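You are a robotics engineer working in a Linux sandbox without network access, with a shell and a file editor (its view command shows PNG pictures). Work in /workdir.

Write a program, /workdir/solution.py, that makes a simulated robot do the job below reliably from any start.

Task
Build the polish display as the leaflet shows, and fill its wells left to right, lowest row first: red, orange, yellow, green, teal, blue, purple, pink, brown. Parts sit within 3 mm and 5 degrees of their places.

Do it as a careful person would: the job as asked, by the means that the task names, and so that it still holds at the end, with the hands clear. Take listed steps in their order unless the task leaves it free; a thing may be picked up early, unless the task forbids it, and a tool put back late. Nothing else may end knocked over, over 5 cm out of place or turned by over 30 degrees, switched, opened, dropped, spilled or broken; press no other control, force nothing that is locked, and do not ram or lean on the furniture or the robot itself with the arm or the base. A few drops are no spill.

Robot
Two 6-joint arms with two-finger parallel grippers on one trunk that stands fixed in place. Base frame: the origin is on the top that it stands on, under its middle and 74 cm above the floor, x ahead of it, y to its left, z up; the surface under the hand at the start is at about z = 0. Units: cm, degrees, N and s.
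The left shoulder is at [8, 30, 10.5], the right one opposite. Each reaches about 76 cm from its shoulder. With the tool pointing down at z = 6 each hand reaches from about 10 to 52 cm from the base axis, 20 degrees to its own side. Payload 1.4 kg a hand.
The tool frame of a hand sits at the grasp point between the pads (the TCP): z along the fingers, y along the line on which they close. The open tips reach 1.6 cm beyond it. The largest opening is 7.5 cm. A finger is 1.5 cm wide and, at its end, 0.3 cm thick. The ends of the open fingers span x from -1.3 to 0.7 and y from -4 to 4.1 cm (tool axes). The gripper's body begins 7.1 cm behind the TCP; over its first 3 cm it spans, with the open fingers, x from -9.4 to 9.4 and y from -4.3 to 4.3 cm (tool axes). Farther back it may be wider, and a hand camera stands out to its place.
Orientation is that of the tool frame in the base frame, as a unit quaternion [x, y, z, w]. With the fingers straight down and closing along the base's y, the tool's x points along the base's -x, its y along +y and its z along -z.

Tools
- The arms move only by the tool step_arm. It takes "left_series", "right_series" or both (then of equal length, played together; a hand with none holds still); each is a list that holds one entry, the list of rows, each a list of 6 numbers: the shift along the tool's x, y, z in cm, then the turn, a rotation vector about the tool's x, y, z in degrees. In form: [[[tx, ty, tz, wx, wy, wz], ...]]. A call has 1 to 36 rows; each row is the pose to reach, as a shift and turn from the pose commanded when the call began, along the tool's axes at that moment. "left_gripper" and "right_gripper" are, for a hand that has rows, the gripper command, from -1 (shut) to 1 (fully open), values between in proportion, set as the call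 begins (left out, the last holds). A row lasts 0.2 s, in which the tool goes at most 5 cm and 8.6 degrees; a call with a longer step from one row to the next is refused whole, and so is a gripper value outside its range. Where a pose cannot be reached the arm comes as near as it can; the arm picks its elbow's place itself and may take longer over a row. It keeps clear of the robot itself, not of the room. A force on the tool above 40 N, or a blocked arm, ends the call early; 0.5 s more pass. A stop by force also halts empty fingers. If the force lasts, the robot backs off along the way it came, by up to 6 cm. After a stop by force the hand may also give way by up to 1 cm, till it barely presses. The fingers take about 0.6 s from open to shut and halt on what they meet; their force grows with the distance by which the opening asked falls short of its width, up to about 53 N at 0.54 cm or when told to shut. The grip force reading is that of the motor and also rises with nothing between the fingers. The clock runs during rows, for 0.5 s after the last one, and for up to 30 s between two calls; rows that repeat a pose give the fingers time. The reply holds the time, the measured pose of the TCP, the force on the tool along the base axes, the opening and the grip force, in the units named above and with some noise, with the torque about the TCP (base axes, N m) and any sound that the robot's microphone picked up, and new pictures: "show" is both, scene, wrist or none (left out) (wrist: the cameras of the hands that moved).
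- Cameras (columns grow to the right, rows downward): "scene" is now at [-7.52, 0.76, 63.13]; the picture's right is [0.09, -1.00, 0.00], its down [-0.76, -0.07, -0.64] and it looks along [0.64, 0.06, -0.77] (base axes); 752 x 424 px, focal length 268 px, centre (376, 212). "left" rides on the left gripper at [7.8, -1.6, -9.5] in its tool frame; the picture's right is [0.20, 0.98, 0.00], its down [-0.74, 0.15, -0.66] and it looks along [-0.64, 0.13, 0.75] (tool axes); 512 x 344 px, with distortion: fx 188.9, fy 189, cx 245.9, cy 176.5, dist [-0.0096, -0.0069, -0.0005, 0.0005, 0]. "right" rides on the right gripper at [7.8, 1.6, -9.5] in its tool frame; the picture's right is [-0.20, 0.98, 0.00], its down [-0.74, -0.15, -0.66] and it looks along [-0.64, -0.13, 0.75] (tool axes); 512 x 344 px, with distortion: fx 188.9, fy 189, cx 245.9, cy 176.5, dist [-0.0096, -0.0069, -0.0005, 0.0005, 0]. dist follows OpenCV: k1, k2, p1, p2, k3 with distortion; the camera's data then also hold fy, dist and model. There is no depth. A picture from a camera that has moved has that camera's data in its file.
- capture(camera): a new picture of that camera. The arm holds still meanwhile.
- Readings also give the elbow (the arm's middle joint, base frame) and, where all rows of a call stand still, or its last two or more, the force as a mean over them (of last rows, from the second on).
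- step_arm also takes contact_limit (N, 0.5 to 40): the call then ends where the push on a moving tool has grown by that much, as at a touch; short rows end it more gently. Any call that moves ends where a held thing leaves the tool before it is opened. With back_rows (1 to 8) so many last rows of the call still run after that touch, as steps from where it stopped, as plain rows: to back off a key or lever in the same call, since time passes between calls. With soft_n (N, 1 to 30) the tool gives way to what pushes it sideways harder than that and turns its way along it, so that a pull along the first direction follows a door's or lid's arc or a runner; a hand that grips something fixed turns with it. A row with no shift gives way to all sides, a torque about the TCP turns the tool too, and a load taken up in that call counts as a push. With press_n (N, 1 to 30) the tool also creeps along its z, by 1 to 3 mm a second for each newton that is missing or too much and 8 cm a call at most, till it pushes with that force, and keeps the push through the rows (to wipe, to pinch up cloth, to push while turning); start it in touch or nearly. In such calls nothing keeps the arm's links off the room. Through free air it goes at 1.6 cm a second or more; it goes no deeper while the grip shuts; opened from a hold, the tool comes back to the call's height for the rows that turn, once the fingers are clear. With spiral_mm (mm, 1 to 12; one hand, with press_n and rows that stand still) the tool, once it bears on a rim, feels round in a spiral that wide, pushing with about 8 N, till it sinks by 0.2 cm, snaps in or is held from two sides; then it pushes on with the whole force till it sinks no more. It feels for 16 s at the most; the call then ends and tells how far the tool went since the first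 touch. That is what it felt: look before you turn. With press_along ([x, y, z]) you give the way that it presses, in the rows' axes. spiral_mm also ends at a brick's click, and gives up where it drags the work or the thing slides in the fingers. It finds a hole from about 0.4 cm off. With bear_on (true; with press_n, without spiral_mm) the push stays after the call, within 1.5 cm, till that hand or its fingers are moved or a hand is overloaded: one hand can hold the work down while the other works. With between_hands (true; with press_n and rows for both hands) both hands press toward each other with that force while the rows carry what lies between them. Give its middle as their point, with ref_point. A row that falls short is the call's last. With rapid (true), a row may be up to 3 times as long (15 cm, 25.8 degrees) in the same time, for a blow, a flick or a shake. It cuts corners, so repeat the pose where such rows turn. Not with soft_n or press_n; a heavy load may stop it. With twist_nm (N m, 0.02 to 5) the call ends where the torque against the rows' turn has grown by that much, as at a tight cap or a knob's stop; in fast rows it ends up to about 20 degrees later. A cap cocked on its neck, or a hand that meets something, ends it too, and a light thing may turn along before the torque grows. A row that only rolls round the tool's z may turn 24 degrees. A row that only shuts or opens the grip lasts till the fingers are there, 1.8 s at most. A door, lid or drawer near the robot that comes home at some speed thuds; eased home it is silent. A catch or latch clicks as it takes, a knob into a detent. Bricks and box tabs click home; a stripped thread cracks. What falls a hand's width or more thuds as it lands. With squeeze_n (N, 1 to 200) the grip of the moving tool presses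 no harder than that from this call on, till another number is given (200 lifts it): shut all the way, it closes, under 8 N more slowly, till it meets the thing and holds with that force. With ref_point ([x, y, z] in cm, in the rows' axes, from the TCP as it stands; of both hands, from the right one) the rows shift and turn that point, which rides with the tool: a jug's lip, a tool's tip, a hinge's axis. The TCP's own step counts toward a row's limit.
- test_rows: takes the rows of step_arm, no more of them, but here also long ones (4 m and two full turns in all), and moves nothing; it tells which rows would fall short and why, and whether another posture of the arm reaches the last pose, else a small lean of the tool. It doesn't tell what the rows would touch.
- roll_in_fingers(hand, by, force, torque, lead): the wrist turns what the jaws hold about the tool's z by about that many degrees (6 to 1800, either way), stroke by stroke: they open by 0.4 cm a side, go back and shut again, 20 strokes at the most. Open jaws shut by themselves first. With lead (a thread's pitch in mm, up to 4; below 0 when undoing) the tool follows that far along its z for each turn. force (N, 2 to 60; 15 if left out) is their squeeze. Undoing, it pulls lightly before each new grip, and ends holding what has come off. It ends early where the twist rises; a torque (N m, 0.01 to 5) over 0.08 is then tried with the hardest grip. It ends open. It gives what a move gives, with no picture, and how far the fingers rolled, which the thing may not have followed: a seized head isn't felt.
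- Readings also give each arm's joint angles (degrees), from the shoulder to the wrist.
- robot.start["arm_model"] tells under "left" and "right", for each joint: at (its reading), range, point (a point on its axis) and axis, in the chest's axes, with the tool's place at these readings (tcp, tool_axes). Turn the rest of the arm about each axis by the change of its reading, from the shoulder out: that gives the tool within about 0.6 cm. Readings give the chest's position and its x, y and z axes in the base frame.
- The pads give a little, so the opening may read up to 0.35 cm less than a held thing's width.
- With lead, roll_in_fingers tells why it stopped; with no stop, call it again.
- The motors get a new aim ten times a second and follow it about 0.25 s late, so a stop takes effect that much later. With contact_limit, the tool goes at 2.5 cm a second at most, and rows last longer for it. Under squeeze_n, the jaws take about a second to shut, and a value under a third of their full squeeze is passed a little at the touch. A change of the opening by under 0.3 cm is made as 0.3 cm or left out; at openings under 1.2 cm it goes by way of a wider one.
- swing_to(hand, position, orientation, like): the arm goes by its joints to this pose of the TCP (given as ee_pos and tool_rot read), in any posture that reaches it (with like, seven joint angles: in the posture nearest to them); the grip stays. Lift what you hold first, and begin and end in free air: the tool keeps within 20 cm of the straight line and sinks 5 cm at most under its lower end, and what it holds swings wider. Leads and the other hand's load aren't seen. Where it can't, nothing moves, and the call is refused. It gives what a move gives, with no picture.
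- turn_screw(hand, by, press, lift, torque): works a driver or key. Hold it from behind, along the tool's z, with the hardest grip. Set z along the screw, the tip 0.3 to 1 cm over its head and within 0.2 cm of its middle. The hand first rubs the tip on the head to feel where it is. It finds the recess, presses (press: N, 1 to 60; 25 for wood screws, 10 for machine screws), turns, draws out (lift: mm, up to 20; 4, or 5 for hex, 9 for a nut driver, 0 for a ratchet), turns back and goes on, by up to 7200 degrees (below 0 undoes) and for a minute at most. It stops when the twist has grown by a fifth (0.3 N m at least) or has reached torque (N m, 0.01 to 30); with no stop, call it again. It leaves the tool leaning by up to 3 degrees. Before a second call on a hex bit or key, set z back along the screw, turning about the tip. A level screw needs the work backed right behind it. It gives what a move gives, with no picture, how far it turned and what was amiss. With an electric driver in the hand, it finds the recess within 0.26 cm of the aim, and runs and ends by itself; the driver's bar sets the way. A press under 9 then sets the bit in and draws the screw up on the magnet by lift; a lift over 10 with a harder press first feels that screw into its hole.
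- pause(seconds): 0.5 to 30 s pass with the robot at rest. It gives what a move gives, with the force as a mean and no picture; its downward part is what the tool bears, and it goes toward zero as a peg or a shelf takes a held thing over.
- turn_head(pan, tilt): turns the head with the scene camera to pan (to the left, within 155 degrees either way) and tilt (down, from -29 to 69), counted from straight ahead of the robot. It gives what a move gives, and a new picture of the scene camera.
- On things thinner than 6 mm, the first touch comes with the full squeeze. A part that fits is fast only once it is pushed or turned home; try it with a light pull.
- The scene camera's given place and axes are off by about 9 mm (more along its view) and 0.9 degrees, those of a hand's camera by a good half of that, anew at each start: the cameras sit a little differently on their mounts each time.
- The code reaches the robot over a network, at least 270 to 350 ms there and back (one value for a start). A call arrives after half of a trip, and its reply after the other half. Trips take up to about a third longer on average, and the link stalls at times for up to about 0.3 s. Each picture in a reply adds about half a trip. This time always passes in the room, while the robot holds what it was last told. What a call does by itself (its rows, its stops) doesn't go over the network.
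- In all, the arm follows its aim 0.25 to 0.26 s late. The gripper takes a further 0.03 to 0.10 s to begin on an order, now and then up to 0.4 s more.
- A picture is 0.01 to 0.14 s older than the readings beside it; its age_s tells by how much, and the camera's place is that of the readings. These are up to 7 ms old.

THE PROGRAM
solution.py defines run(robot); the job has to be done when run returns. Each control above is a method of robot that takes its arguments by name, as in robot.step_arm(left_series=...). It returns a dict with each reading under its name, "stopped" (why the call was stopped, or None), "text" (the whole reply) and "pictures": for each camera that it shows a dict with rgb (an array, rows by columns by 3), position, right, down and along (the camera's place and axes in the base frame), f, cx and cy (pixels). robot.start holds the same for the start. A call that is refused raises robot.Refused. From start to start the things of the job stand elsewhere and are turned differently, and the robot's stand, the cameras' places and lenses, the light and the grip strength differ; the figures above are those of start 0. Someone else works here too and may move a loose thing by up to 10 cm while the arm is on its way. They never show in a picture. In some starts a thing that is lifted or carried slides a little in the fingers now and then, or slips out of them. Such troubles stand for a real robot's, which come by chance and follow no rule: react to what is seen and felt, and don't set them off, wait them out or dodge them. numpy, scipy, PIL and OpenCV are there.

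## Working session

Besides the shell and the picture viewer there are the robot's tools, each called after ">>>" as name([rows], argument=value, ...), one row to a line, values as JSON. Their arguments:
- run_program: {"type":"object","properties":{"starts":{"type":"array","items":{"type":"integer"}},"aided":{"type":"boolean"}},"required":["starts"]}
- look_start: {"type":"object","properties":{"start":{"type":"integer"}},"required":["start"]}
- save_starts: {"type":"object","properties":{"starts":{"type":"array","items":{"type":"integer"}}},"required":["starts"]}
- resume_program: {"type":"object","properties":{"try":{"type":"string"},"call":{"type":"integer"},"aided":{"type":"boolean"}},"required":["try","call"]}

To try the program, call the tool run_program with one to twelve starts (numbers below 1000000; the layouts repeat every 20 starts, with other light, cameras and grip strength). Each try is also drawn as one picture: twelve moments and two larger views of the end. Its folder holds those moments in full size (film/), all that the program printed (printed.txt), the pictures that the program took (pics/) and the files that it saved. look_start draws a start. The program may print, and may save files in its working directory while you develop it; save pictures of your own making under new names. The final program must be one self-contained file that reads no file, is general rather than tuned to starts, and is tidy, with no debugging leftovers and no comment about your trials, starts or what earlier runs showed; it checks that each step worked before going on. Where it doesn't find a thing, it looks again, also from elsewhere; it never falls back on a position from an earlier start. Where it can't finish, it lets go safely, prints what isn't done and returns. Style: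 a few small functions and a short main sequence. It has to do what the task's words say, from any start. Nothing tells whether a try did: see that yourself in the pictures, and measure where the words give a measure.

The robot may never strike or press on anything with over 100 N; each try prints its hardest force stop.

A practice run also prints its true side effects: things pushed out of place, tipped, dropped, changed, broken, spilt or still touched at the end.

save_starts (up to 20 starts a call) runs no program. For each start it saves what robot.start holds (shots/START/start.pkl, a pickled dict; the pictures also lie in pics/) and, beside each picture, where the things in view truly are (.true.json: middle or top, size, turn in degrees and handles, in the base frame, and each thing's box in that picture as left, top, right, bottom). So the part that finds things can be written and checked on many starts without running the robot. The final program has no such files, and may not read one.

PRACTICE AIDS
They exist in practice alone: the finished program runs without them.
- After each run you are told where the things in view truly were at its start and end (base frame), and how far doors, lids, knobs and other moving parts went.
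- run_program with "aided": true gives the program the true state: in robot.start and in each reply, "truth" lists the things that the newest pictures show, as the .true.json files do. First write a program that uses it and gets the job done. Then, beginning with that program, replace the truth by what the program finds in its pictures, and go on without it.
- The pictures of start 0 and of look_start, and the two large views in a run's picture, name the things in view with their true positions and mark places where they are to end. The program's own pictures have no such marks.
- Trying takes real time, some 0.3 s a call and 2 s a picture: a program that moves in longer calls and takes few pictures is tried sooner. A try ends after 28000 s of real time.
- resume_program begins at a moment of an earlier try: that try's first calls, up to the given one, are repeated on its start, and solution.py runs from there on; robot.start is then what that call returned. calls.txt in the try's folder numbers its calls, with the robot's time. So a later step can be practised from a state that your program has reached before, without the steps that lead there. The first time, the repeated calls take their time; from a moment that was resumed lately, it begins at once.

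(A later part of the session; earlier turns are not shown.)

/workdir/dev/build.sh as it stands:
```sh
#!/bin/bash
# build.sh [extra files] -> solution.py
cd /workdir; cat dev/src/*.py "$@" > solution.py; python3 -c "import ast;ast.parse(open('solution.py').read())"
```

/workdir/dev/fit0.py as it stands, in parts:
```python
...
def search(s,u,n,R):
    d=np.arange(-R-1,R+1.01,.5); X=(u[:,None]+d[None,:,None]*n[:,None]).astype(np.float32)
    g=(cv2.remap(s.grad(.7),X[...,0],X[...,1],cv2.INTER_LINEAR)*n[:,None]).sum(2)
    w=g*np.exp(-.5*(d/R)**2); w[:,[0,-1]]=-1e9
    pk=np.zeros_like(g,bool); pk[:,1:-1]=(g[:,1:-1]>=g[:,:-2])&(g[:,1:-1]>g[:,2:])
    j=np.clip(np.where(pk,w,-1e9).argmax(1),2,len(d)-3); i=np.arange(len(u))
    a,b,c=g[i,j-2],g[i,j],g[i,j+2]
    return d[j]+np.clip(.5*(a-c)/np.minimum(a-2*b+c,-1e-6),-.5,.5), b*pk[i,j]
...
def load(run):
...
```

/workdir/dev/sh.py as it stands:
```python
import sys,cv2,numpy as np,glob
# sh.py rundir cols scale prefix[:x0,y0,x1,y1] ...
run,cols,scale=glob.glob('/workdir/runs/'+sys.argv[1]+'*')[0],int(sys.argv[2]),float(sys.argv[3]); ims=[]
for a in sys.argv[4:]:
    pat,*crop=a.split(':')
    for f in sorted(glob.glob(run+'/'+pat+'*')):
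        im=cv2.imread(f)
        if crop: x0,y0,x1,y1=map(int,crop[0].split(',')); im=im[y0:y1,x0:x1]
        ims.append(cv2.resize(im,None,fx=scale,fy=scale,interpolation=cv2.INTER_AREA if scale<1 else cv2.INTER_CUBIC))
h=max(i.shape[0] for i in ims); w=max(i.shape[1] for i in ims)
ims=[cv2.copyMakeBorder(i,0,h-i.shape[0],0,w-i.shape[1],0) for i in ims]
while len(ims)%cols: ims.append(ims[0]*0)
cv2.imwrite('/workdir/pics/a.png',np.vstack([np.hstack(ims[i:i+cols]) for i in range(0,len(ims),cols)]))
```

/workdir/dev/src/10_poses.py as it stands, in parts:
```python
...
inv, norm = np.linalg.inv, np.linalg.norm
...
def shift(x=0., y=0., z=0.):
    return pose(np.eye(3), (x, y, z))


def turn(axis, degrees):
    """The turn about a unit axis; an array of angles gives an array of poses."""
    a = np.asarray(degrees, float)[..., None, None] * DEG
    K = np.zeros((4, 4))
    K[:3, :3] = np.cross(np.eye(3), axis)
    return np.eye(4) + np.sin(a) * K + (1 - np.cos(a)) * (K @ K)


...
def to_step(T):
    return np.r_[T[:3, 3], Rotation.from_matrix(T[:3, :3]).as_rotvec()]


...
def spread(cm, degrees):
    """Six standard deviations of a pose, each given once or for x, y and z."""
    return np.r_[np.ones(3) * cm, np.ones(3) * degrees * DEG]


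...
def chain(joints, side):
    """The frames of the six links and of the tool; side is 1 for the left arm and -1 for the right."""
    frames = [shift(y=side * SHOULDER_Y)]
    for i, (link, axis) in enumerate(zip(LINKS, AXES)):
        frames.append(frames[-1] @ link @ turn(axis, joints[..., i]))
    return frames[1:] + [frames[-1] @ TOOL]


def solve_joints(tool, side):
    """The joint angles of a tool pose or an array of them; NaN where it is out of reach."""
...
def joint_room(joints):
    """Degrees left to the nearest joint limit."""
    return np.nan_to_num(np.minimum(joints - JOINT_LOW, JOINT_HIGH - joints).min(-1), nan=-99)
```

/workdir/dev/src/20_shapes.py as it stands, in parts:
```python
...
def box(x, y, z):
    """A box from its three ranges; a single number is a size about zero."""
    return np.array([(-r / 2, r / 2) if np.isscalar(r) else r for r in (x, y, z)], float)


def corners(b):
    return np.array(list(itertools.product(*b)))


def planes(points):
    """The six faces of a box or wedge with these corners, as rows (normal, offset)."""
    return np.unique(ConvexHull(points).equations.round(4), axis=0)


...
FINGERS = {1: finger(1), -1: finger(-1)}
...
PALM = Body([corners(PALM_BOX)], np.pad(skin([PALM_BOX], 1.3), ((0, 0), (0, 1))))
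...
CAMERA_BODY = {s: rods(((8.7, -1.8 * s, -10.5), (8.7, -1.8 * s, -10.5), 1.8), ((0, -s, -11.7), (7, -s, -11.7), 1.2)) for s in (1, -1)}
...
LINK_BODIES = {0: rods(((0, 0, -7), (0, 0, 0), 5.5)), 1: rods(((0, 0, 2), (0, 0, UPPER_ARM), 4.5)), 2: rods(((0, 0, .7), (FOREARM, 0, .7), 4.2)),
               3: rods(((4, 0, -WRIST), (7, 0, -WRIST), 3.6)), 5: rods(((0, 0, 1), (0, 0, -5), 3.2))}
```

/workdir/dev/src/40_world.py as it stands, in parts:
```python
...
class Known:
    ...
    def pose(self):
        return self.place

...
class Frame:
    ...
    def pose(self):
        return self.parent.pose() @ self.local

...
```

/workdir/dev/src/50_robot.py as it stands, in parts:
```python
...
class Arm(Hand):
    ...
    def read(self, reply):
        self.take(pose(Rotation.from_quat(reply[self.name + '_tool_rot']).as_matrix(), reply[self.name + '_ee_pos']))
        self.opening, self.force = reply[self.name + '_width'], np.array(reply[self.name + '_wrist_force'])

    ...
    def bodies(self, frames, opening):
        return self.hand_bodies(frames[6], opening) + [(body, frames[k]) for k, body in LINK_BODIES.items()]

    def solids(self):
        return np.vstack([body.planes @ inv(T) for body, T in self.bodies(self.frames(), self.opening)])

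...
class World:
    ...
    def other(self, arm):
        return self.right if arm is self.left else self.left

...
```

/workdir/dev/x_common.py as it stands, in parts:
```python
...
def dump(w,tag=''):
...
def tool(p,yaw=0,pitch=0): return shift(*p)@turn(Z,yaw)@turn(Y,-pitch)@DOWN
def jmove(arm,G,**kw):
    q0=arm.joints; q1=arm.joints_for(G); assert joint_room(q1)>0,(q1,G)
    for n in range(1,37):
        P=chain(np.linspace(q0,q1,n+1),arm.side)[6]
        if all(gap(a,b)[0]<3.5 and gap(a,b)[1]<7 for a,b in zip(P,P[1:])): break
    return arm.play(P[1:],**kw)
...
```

>>> run_program(starts=[0], aided=true)

```text
start 0: the program ran to its end; ended at 113 s after 61 calls; force stops 0; side effects: none; picture: runs/010_start0/film.png
truly, at the start (base frame, cm): marble display foot middle [34.3, 9.0, 0.9], turned -90.0 degrees; stepped side panel middle [30.6, 47.5, 11.0], turned -94.0 degrees; stepped side panel middle [30.3, 42.1, 11.0], turned -94.0 degrees; white display shelf middle [29.3, 27.0, 1.6], turned -4.0 degrees; square red gel bottle middle [37.3, -24.2, 4.0], turned -90.0 degrees; square orange gel bottle middle [30.6, -31.0, 4.0], turned -173.0 degrees; square yellow gel bottle middle [49.8, -25.0, 4.0], turned 151.0 degrees; white display shelf middle [37.3, -10.0, 1.6], turned 0.0 degrees; square green gel bottle middle [39.4, -30.3, 4.0], turned -123.0 degrees; square teal gel bottle middle [16.5, -13.1, 3.2], turned -173.0 degrees; square blue gel bottle middle [42.5, -24.2, 4.0], turned -90.0 degrees; white display shelf middle [39.1, -17.8, 1.6], turned 2.0 degrees; square purple gel bottle middle [53.3, -38.4, 1.3], turned -118.0 degrees; square pink gel bottle middle [32.1, -24.2, 4.0], turned -90.0 degrees; square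 brown gel bottle middle [24.7, -20.2, 4.0], turned 47.0 degrees; gold front rail middle [29.7, 32.5, 1.7], turned -4.0 degrees
truly, at the end (base frame, cm): marble display foot middle [34.3, 9.0, 0.9], turned -90.0 degrees; stepped side panel middle [34.9, 17.4, 12.3], turned -91.0 degrees; stepped side panel middle [34.2, 10.1, 2.2], turned 7.0 degrees; white display shelf middle [29.3, 27.0, 1.6], turned -4.0 degrees; square red gel bottle middle [37.3, -24.2, 4.0], turned -90.0 degrees; square orange gel bottle middle [30.6, -31.0, 4.0], turned -173.0 degrees; square yellow gel bottle middle [49.8, -25.0, 4.0], turned 151.0 degrees; white display shelf middle [37.3, -10.0, 1.6], turned 0.0 degrees; square green gel bottle middle [39.4, -30.3, 4.0], turned -123.0 degrees; square teal gel bottle middle [16.5, -13.1, 3.2], turned -173.0 degrees; square blue gel bottle middle [42.5, -24.2, 4.0], turned -90.0 degrees; white display shelf middle [39.1, -17.8, 1.6], turned 2.0 degrees; square purple gel bottle middle [53.3, -38.4, 1.3], turned -118.0 degrees; square pink gel bottle middle [32.1, -24.2, 4.0], turned -90.0 degrees; square brown gel bottle middle [24.7, -20.2, 4.0], turned 47.0 degrees; gold front rail middle [29.7, 32.5, 1.7], turned -4.0 degrees
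 4.   0.5] w=0.77 []
   [-0.13  0.22 -0.   -0.29  0.77  0.01] +- [0.08 0.07 0.06 0.37 0.35 0.32] seat [ 0.17 -0.03  1.2   7.71 -1.22 -0.09] +- [
9  foot 0.87 panel 0.89
stopped=None F=[-0.4  1.   2.3] w=0.77 []
   [-0.13 -0.1   0.15 -0.38  0.58 -0.48] +- [0.08 0.08 0.06 0.37 0.33 0.36] seat [ 0.16 -0.1   1.17 -0.37 -1.42 -0.49] +- [
10  foot 0.88 panel 0.78
stopped=None F=[ 3.8 -0.7  5.2] w=0.77 []
   [ 0.35 -0.07  0.3  -0.59 -0.21  0.09] +- [0.08 0.08 0.06 0.4  0.35 0.36] seat [ 0.09 -0.07  1.33 -0.6  -2.21  0.08] +- [
11  foot 0.88 panel 0.86
stopped=None F=[-2.1  2.7  1.3] w=0.77 []
   [ 0.32 -0.31  0.49 -1.06 -1.58  0.32] +- [0.07 0.04 0.04 0.22 0.29 0.19] seat [ 0.07 -0.31  1.1  -1.06 -1.08  0.33] +- [
12  foot 0.85 panel 0.88
stopped=None F=[-6.   3.5 16.2] w=0.77 []
   [ 0.26 -0.25  1.1  -0.72 -0.24 -0.14] +- [0.08 0.07 0.05 0.46 0.37 0.32] seat [ 0.26 -0.25  1.   -0.72 -0.24 -0.14] +- [
13 free foot 0.95 panel 0.18
[0.12 0.07 0.22 0.21 0.45 0.02] +- [0.13 0.12 0.12 1.1  1.07 1.05] [ 1.6  0.5 -0.9]
14  foot 0.71 panel 0.81 shelf 0.98 rail 0.74
15  panel 0.85
16 lift panel 0.63
17  foot 0.84 panel 0.68
[-0.32  0.07 -0.3   2.32 -0.6  -0.06] +- [0.07 0.08 0.06 0.5  0.39 0.39]
18  foot 0.82 panel 0.62
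[-0.16  0.27 -0.06  0.53  0.03 -0.31] +- [0.07 0.07 0.06 0.37 0.32 0.3 ] [ 0.   1.4 -0.1]
19  foot 0.80 panel 0.65
[-0.06  0.19 -0.1   0.47 -0.1  -0.17] +- [0.06 0.06 0.06 0.31 0.27 0.26] [-0.7  2.  -2.3]
20  foot 0.77 panel 0.53
stopped=None F=[-1.8  2.4  4.2] w=0.77 []
   [ 0.62  0.34  0.41  0.68 -1.2   0.1 ] +- [0.12 0.13 0.12 0.59 1.53 0.57] seat [ 0.9   0.03  1.64  8.68 -3.2  -0.11] +- [
21  foot 0.78 panel 0.69
stopped=None F=[ 0.6 -0.8  3.8] w=0.77 []
   [ 0.86 -0.12  0.41 -0.6  -0.63  0.58] +- [0.08 0.09 0.08 0.5  0.51 0.38] seat [ 1.14 -0.12  1.46 -0.61 -2.63  0.57] +- [
22  foot 0.79 panel 0.77
stopped=None F=[2.9 0.7 3.8] w=0.77 []
   [ 0.89 -0.26  0.39 -1.71 -0.39 -0.1 ] +- [0.08 0.08 0.07 0.47 0.47 0.37] seat [ 0.62 -0.26  1.44 -1.71 -2.39 -0.13] +- [
23  foot 0.80 panel 0.74
stopped=None F=[-3.1  1.3  5.4] w=0.77 []
   [ 1.31 -0.23  0.73 -0.27 -2.29 -0.2 ] +- [0.08 0.08 0.07 0.43 0.42 0.36] seat [ 1.07 -0.23  1.34 -0.27 -1.79 -0.2 ] +- [
24  foot 0.80 panel 0.65
stopped=None F=[-4.5  0.8 20.3] w=0.77 []
   [ 1.12 -0.26  1.22 -0.19 -2.39 -0.33] +- [0.07 0.07 0.05 0.24 0.37 0.22] seat [ 1.12 -0.26  1.12 -0.19 -2.39 -0.33] +- [
25 free foot 0.82 panel 0.76
[-0.84  0.02 -0.13  1.82  2.26  0.44] +- [0.13 0.09 0.1  0.27 0.87 0.3 ] [ 0.7  1.  -1.1]
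```

```bash
cd /workdir; head -28 runs/010_start0/printed.txt | cut -c1-230
```

```text
0  foot 0.91 panel 0.90 panel 0.51 shelf 1.00 rail 0.23
1  foot 0.96 panel 0.94 panel 0.53 shelf 0.96 red 0.34 yellow 0.89 shelf 1.00 green 0.38 blue 0.39 shelf 0.99 pink 0.33 rail 0.77
2  foot 0.91 panel 0.64 panel 0.77 shelf 1.00 rail 0.74
3  panel 0.68
4 lift panel 0.58
5  foot 0.91 panel 0.72
[-0.04  0.31 -0.49  2.12 -0.74 -0.62] +- [0.08 0.06 0.05 0.36 0.32 0.39]
6  foot 0.88 panel 0.74
[-0.11  0.24 -0.25  0.32  0.22  0.37] +- [0.07 0.06 0.05 0.29 0.27 0.3 ] [-0.1 -0.4  0.2]
7  foot 0.92 panel 0.72
[-0.04  0.04 -0.15  0.32  0.11  0.33] +- [0.07 0.05 0.05 0.25 0.23 0.25] [-2.1  3.6 -1.7]
8  foot 0.83 panel 0.92
stopped=None F=[-1.4  4.   0.5] w=0.77 []
   [-0.13  0.22 -0.   -0.29  0.77  0.01] +- [0.08 0.07 0.06 0.37 0.35 0.32] seat [ 0.17 -0.03  1.2   7.71 -1.22 -0.09] +- [
9  foot 0.87 panel 0.89
stopped=None F=[-0.4  1.   2.3] w=0.77 []
   [-0.13 -0.1   0.15 -0.38  0.58 -0.48] +- [0.08 0.08 0.06 0.37 0.33 0.36] seat [ 0.16 -0.1   1.17 -0.37 -1.42 -0.49] +- [
10  foot 0.88 panel 0.78
stopped=None F=[ 3.8 -0.7  5.2] w=0.77 []
   [ 0.35 -0.07  0.3  -0.59 -0.21  0.09] +- [0.08 0.08 0.06 0.4  0.35 0.36] seat [ 0.09 -0.07  1.33 -0.6  -2.21  0.08] +- [
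11  foot 0.88 panel 0.86
stopped=None F=[-2.1  2.7  1.3] w=0.77 []
   [ 0.32 -0.31  0.49 -1.06 -1.58  0.32] +- [0.07 0.04 0.04 0.22 0.29 0.19] seat [ 0.07 -0.31  1.1  -1.06 -1.08  0.33] +- [
12  foot 0.85 panel 0.88
stopped=None F=[-6.   3.5 16.2] w=0.77 []
   [ 0.26 -0.25  1.1  -0.72 -0.24 -0.14] +- [0.08 0.07 0.05 0.46 0.37 0.32] seat [ 0.26 -0.25  1.   -0.72 -0.24 -0.14] +- [
13 free foot 0.95 panel 0.18
[0.12 0.07 0.22 0.21 0.45 0.02] +- [0.13 0.12 0.12 1.1  1.07 1.05] [ 1.6  0.5 -0.9]
```

```bash
cd /workdir; python3 dev/sh.py 010 3 .9 d007_r:400,400,1100,900 d008_r:400,400,1100,900 d009_r:400,400,1100,900 d010_r:400,400,1100,900 d011_r:400,400,1100,900 d012_r:400,400,1100,900 d007_l:450,530,1150,1030 d008_l:450,530,1150,1030 d009_l:450,530,1150,1030
```

```text
(no output)
```

View /workdir/pics/a.png

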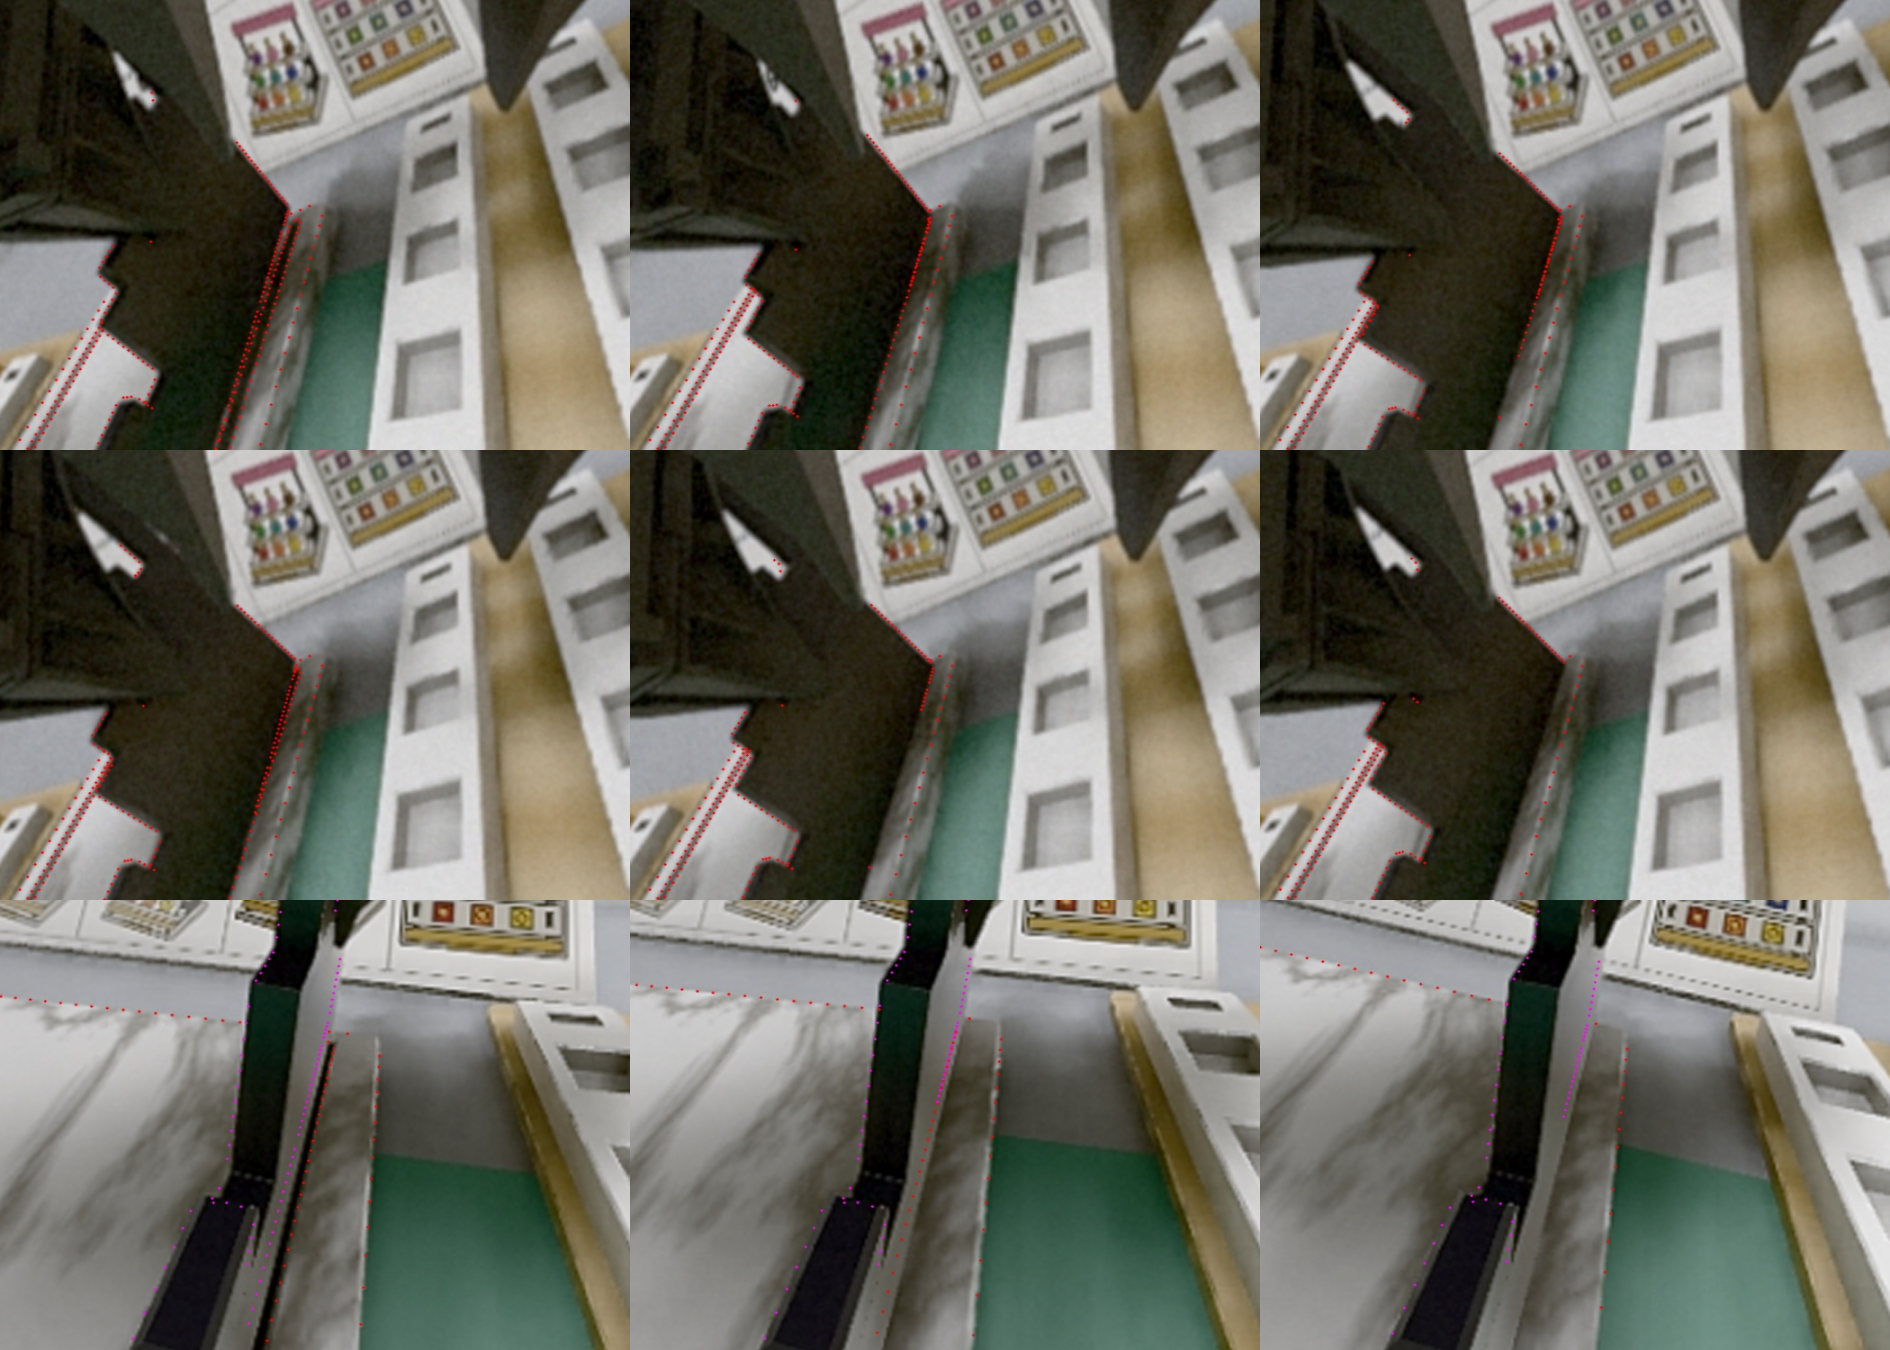

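```bash
cd /workdir
cat > dev/src/60_plan.py <<'E'
# ---------------------------------------------------------------- planning

def distances(points, solids):
    """How far points lie outside solids, at least; solids are (..., 6, 4) and points (..., n, 3)."""
    return (points @ np.swapaxes(solids[..., :3], -1, -2) + solids[..., None, :, 3]).max(-1)


def clearance(bodies, solids, enough=3.):
    """For bodies, each with an array of poses, the room left to the solids at each pose."""
    room = np.full(len(bodies[0][1]), float(enough))
    for body, poses in bodies:
        points, radii = body.balls[:, :3], body.balls[:, 3]
        middle = points.mean(0)
        rough = distances(poses[:, :3] @ np.r_[middle, 1], solids) - (norm(points - middle, axis=1) + radii).max()
        solid, at = np.nonzero(rough < np.minimum(room, enough))
        for i in range(0, len(at), 500):
            near = (solids[solid[i:i + 500]] @ poses[at[i:i + 500]]).astype(np.float32)
            fine = (near @ np.c_[points, np.ones(len(points))].T.astype(np.float32)).max(1) - radii
            np.minimum.at(room, at[i:i + 500], fine.min(1))
    return room
E
cat > dev/x4.py <<'E'
def run(robot):
    w=World(robot); L,R=w.arms; rng=np.random.default_rng(0); OUT=[]
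    def probe(arm,q1,tag):
        Q=np.linspace(arm.joints,q1,37)[1:]; P=chain(Q,arm.side)[6]
        rows=[(to_step(inv(arm.command)@T)/spread(1,1)).tolist() for T in P]
        try: r=robot.test_rows(**{arm.name+'_series':[rows]})
        except robot.Refused as e: print(e); return
        OUT.append((tag,arm.side,Q,w.other(arm).joints,arm.opening,w.other(arm).opening,r['text']))
    # own body
    jmove(R,tool((30,-45,25),-30,40))
    for base in (tool((28,6,14),0,35),tool((25,30,14),0,20)):
      jmove(L,base); n=0
      while n<45:
        G=tool((base[:3,3]+rng.uniform((-22,-22,-8),(5,15,15))),rng.uniform(-120,60),rng.uniform(-10,80)); q=solve_joints(G,1)
        if joint_room(q)>1: probe(L,q,'body'); n+=1
    jmove(L,tool((34,30,25),0,45))
    for op,GR in ((2.6,tool((35,-2,22),70,60)),(7.5,tool((35,-2,22),70,60)),(1.4,tool((35,-2,18),30,20))):
      jmove(R,GR,opening=op); jmove(L,tool((35,9,22),-70,60),opening=op); n=0
      while n<30:
        G=tool(GR[:3,3]+rng.normal(size=3)*(2.5 if n<20 else 7),rng.uniform(-110,-30),rng.uniform(20,100))@turn(Z,rng.uniform(-90,90)); q=solve_joints(G,1)
        if joint_room(q)>1: probe(L,q,'arm'); n+=1
    pickle.dump(OUT,open('log.pkl','wb')); print(OUT[0][-1]); print(OUT[-1][-1])
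E
dev/build.sh dev/x_common.py dev/x4.py
```

```text
(no output)
```

>>> run_program(starts=[0])

```text
start 0: the program ran to its end; ended at 82 s after 190 calls; force stops 0; side effects: none; picture: runs/011_start0/film.png
truly, at the start (base frame, cm): marble display foot middle [34.3, 9.0, 0.9], turned -90.0 degrees; stepped side panel middle [30.6, 47.5, 11.0], turned -94.0 degrees; stepped side panel middle [30.3, 42.1, 11.0], turned -94.0 degrees; white display shelf middle [29.3, 27.0, 1.6], turned -4.0 degrees; square red gel bottle middle [37.3, -24.2, 4.0], turned -90.0 degrees; square orange gel bottle middle [30.6, -31.0, 4.0], turned -173.0 degrees; square yellow gel bottle middle [49.8, -25.0, 4.0], turned 151.0 degrees; white display shelf middle [37.3, -10.0, 1.6], turned 0.0 degrees; square green gel bottle middle [39.4, -30.3, 4.0], turned -123.0 degrees; square teal gel bottle middle [16.5, -13.1, 3.2], turned -173.0 degrees; square blue gel bottle middle [42.5, -24.2, 4.0], turned -90.0 degrees; white display shelf middle [39.1, -17.8, 1.6], turned 2.0 degrees; square purple gel bottle middle [53.3, -38.4, 1.3], turned -118.0 degrees; square pink gel bottle middle [32.1, -24.2, 4.0], turned -90.0 degrees; square brown gel bottle middle [24.7, -20.2, 4.0], turned 47.0 degrees; gold front rail middle [29.7, 32.5, 1.7], turned -4.0 degrees
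truly, at the end (base frame, cm): marble display foot middle [34.3, 9.0, 0.9], turned -90.0 degrees; stepped side panel middle [30.6, 47.5, 11.0], turned -94.0 degrees; stepped side panel middle [30.3, 42.1, 11.0], turned -94.0 degrees; white display shelf middle [29.3, 27.0, 1.6], turned -4.0 degrees; square red gel bottle middle [37.3, -24.2, 4.0], turned -90.0 degrees; square orange gel bottle middle [30.6, -31.0, 4.0], turned -173.0 degrees; square yellow gel bottle middle [49.8, -25.0, 4.0], turned 151.0 degrees; white display shelf middle [37.3, -10.0, 1.6], turned 0.0 degrees; square green gel bottle middle [39.4, -30.3, 4.0], turned -123.0 degrees; square teal gel bottle middle [16.5, -13.1, 3.2], turned -173.0 degrees; square blue gel bottle middle [42.5, -24.2, 4.0], turned -90.0 degrees; white display shelf middle [39.1, -17.8, 1.6], turned 2.0 degrees; square purple gel bottle middle [53.3, -38.4, 1.3], turned -118.0 degrees; square pink gel bottle middle [32.1, -24.2, 4.0], turned -90.0 degrees; square brown gel bottle middle [24.7, -20.2, 4.0], turned 47.0 degrees; gold front rail middle [29.7, 32.5, 1.7], turned -4.0 degrees
every row is in reach
every row is in reach
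```

```bash
cd /workdir; cat > dev/t13.py <<'E'
exec(open('/workdir/dev/lib.py').read())
import re
OUT=pickle.load(open('runs/011_start0/log.pkl','rb'))
bad=[o for o in OUT if 'every row' not in o[-1]]; print(len(OUT),len(bad)); print(bad[0][-1][:400]); 
def bodies(q,side,op):
    fr=chain(q,side); t=fr[6]
    return [(FINGERS[s],t@shift(y=s*op/2)) for s in (1,-1)]+[(PALM,t),(CAMERA_BODY[side],t)]+[(b,fr[k]) for k,b in LINK_BODIES.items()]
def solids(q,side,op): return np.vstack([b.planes@inv(T) for b,T in bodies(q,side,op)])
names=['f+']*3+['f-']*3+['palm','cam','stalk','l0','l1','l2','l3','l5']; bn=['f+','f-','palm','cam','l0','l1','l2','l3','l5']
for tag,side,Q,qo,op,opo,text in OUT:
    m=re.search(r'row (\d+)',text) if 'every row' not in text else None
    if tag=='arm':
        S=solids(qo,-side,opo); c=clearance(bodies(Q,side,op),S,9)
        if m:
            i=int(m.group(1))-1; B=bodies(Q[i:i+1],side,op); D=np.array([[clearance([b],S[k:k+1],9)[0] for k in range(len(S))] for b in B]); a,b=np.unravel_index(D.argmin(),D.shape)
            print('%.1f stop %.2f %.2f %s-%s;'%(op,c[max(i-1,0)],c[i],bn[a],names[b]),end=' ')
        elif c.min()<3: print('%.1f ok %.2f;'%(op,c.min()),end=' ')
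    elif m:
        i=int(m.group(1))-1; fr=chain(Q[i],1); print('body',Q[i].round(0),fr[6][:3,3].round(0),re.search(r'row \d+: ([^;]*)',text).group(1)[:40])
E
python3 dev/t13.py
```

```text
180 30
left hand would fall short: row 29, 30, 31, 32, 33, 34, 35, 36 (row 29: the arm would meet the robot's body; short by 0.4 cm and 1.0 degrees; no clear posture reaches the last pose from here; it does with the tool turned by [21.0, 13.0, 18.0] degrees about the base axes)
body [-40. -58.  47. -40.  10.  13.] [22. 18. 10.] the arm would meet the robot's body
body [-64. -64.  45. -38.  -9.   4.] [12. 11. 14.] the arm would meet the robot's body
body [-98. -12.  25. -73.  52.  24.] [13. -7. 18.] the arm would meet the robot's body
body [-38. -46.  38. -29.  21.  13.] [24. 22. 11.] the arm would meet the robot's body
body [ -2. -57.  31. -16.  -4.  -4.] [21. 29. 15.] the arm would meet the robot's body
body [-31. -41.  28.   1.  -3. -17.] [15. 25. 12.] the arm would meet the robot's body
body [ 21. -41.  30. -13. -20. -21.] [22. 32. 12.] the arm would meet the robot's body
body [-37. -51.  38. -19.  29.  26.] [22. 26. 11.] the arm would meet the robot's body
body [-29. -48.  29.  -5.  -9. -19.] [16. 23. 13.] the arm would meet the robot's body
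body [  1. -51.  38. -30.   1.   1.] [25. 31. 12.] the arm would meet the robot's body
2.6 ok 0.90; 2.6 ok -0.62; 2.6 ok 0.18; 2.6 ok -1.92; 2.6 ok -1.94; 2.6 ok 1.61; 2.6 ok -0.43; 2.6 ok -1.90; 2.6 ok -1.92; 2.6 ok 0.13; 2.6 ok -0.76; 2.6 ok -1.88; 2.6 ok -0.48; 2.6 ok -0.44; 2.6 ok -0.29; 2.6 ok -0.79; 2.6 ok -0.62; 2.6 ok -0.82; 2.6 ok -0.39; 2.6 ok -0.24; 2.6 stop -0.79 -1.18 l3-palm; 2.6 stop -2.12 -2.06 l5-palm; 2.6 ok 2.57; 2.6 ok -0.19; 2.6 ok 0.91; 2.6 ok -2.06; 2.6 ok 0.12; 2.6 ok -2.67; 7.5 ok -1.00; 7.5 ok -1.88; 7.5 ok 0.50; 7.5 stop -1.95 -2.17 l5-f+; 7.5 ok -1.54; 7.5 ok -1.93; 7.5 ok -1.16; 7.5 ok -0.79; 7.5 ok -1.02; 7.5 ok -0.45; 7.5 ok -1.41; 7.5 ok -0.49; 7.5 ok 0.64; 7.5 ok -1.95; 7.5 ok -1.94; 7.5 stop -0.75 -1.24 l5-f+; 7.5 ok -1.00; 7.5 ok -2.84; 7.5 ok -0.26; 7.5 ok -1.49; 7.5 ok 0.89; 7.5 stop -0.70 -1.09 l3-palm; 7.5 ok -1.86; 7.5 stop -1.93 -2.08 l5-palm; 7.5 ok -0.98; 7.5 ok 0.05; 7.5 stop -1.94 -1.91 f--palm; 1.4 ok -0.37; 1.4 ok -1.87; 1.4 ok -1.87; 1.4 stop -1.68 -1.94 f+-palm; 1.4 ok -1.89; 1.4 stop -1.75 -2.28 l3-l3; 1.4 stop -2.15 -2.50 l5-palm; 1.4 stop -1.91 -1.91 f+-palm; 1.4 ok -0.56; 1.4 ok -1.95; 1.4 ok -2.67; 1.4 stop -2.50 -2.78 l3-l3; 1.4 stop -1.95 -1.90 palm-palm; 1.4 ok -1.94; 1.4 ok -0.67; 1.4 ok -2.16; 1.4 ok -1.79; 1.4 stop -1.29 -1.46 palm-l3; 1.4 stop -1.74 -1.94 f+-palm; 1.4 ok -1.09; 1.4 stop -1.43 -1.49 f--palm; 1.4 stop -1.52 -1.88 f--palm; 1.4 ok -1.95; 1.4 ok -0.84; 1.4 stop -2.35 -2.91 palm-l5; 1.4 ok 0.46; 1.4 ok -1.94; 1.4 stop -2.44 -2.25 l3-l3; 1.4 stop -1.82 -1.85 l3-palm; 1.4 ok -0.25; 
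```

```bash
cd /workdir; cat >> dev/t13.py <<'E'
print()
pole=planes(corners(box(6,6,(0,62))))[None]
for tag,side,Q,qo,op,opo,text in OUT:
    if tag!='body': continue
    m=re.search(r'row (\d+)',text) if 'every row' not in text else None
    fr=chain(Q,1); B=bodies(Q,1,op); B=B[:4]+B[-2:]
    c0=clearance([(b,inv(fr[0])@T) for b,T in B],LINK_BODIES[0].planes,9); c1=clearance([(b,inv(fr[1])@T) for b,T in B],LINK_BODIES[1].planes,9); cp=clearance(bodies(Q,1,op),pole,9)
    if m: i=int(m.group(1))-1; print('stop %.1f %.1f %.1f'%(c0[i],c1[i],cp[i]),Q[i,2:4].round(0),fr[3][i,:3,3].round(0),end='; ')
    elif min(c0.min(),c1.min(),cp.min())<3: print('ok %.1f %.1f %.1f'%(c0.min(),c1.min(),cp.min()),Q[-1,2:4].round(0),end='; ')
E
python3 dev/t13.py | tail -1; grep -n "step_arm\|spiral" runs/008_start0/calls.txt | sed -n 28,34p | cut -c1-200; python3 dev/sh.py 011 1 1 film.png
```

```text
ok 5.2 2.6 5.1 [14. -2.]; ok 9.0 9.0 1.8 [-22. -13.]; ok 1.1 0.3 5.4 [26. -7.]; ok 9.0 9.0 -2.2 [ -3. -10.]; stop 0.1 -0.3 9.0 [ 47. -40.] [ 9. 27. 29.]; ok 9.0 9.0 -0.7 [ -1. -11.]; ok 9.0 9.0 0.7 [ 13. -77.]; ok 2.0 1.1 -0.2 [38. -1.]; ok 9.0 9.0 1.3 [-42.  -8.]; ok 9.0 9.0 -2.5 [-12. -11.]; stop -1.1 -1.4 5.5 [ 45. -38.] [ 7. 28. 30.]; ok 9.0 9.0 1.8 [-57.  10.]; stop 9.0 9.0 -4.9 [ 25. -73.] [ 3.  9. 31.]; ok 9.0 9.0 1.0 [-12.   5.]; ok 9.0 9.0 -1.1 [  5. -54.]; ok 2.9 2.3 2.9 [ 34. -24.]; ok -0.6 -0.2 6.1 [35. -6.]; ok 3.0 3.6 9.0 [ 22. -39.]; ok 1.7 3.6 7.7 [ 39. -58.]; stop -0.2 -0.8 9.0 [ 38. -29.] [12. 25. 33.]; stop -0.9 -1.0 9.0 [ 31. -16.] [ 9. 30. 36.]; ok -0.4 0.6 9.0 [ 29. -18.]; ok 1.1 3.6 9.0 [ 31. -35.]; stop 0.9 -2.2 9.0 [28.  1.] [14. 25. 36.]; stop -0.9 -1.0 9.0 [ 30. -13.] [15. 33. 35.]; ok 2.5 2.9 9.0 [22.  1.]; ok 2.0 -0.2 9.0 [24.  2.]; stop -1.9 -2.1 9.0 [ 38. -19.]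 [11. 26. 33.]; ok 1.9 2.4 9.0 [24.  6.]; ok 2.0 3.6 9.0 [ 24. -39.]; stop 0.6 -1.7 9.0 [29. -5.] [11. 27. 36.]; ok 0.7 -0.9 6.9 [22.  8.]; ok 1.4 3.6 9.0 [ 31. -40.]; ok 1.1 2.8 9.0 [ 27. -16.]; ok -1.1 0.5 9.0 [ 39. -40.]; ok 2.5 3.6 9.0 [ 15. -21.]; ok -0.6 -0.7 9.0 [ 44. -20.]; ok 1.1 1.5 9.0 [ 52. -59.]; stop -1.4 -1.2 9.0 [ 38. -30.] [12. 30. 33.]; ok -0.7 0.2 6.2 [31. 10.]; ok 2.1 3.6 9.0 [ 22. -36.]; ok 2.4 -0.6 9.0 [20.  9.]; ok 1.9 3.4 9.0 [ 19. -13.]; ok 1.6 3.6 7.3 [ 22. -22.]; ok 1.5 3.6 9.0 [ 34. -43.]; ok 0.6 2.3 9.0 [ 25. -11.]; ok 3.5 3.7 3.0 [-6. 10.]; ok 1.9 3.4 9.0 [30. -2.]; ok 0.9 1.5 7.5 [ 52. -46.]; ok 0.0 0.8 9.0 [ 38. -21.]; ok 0.6 2.0 3.3 [ 39. -24.]; ok -0.9 -0.0 9.0 [31.  3.]; ok 2.4 3.6 9.0 [ 18. -21.]; 28:28 50.1 s step_arm
29:29 52.6 s step_arm
30:30 53.8 s step_arm
31:31 70.2 s step_arm
32:32 71.5 s step_arm
33:33 73.3 s step_arm
34:34 75.6 s step_arm
```

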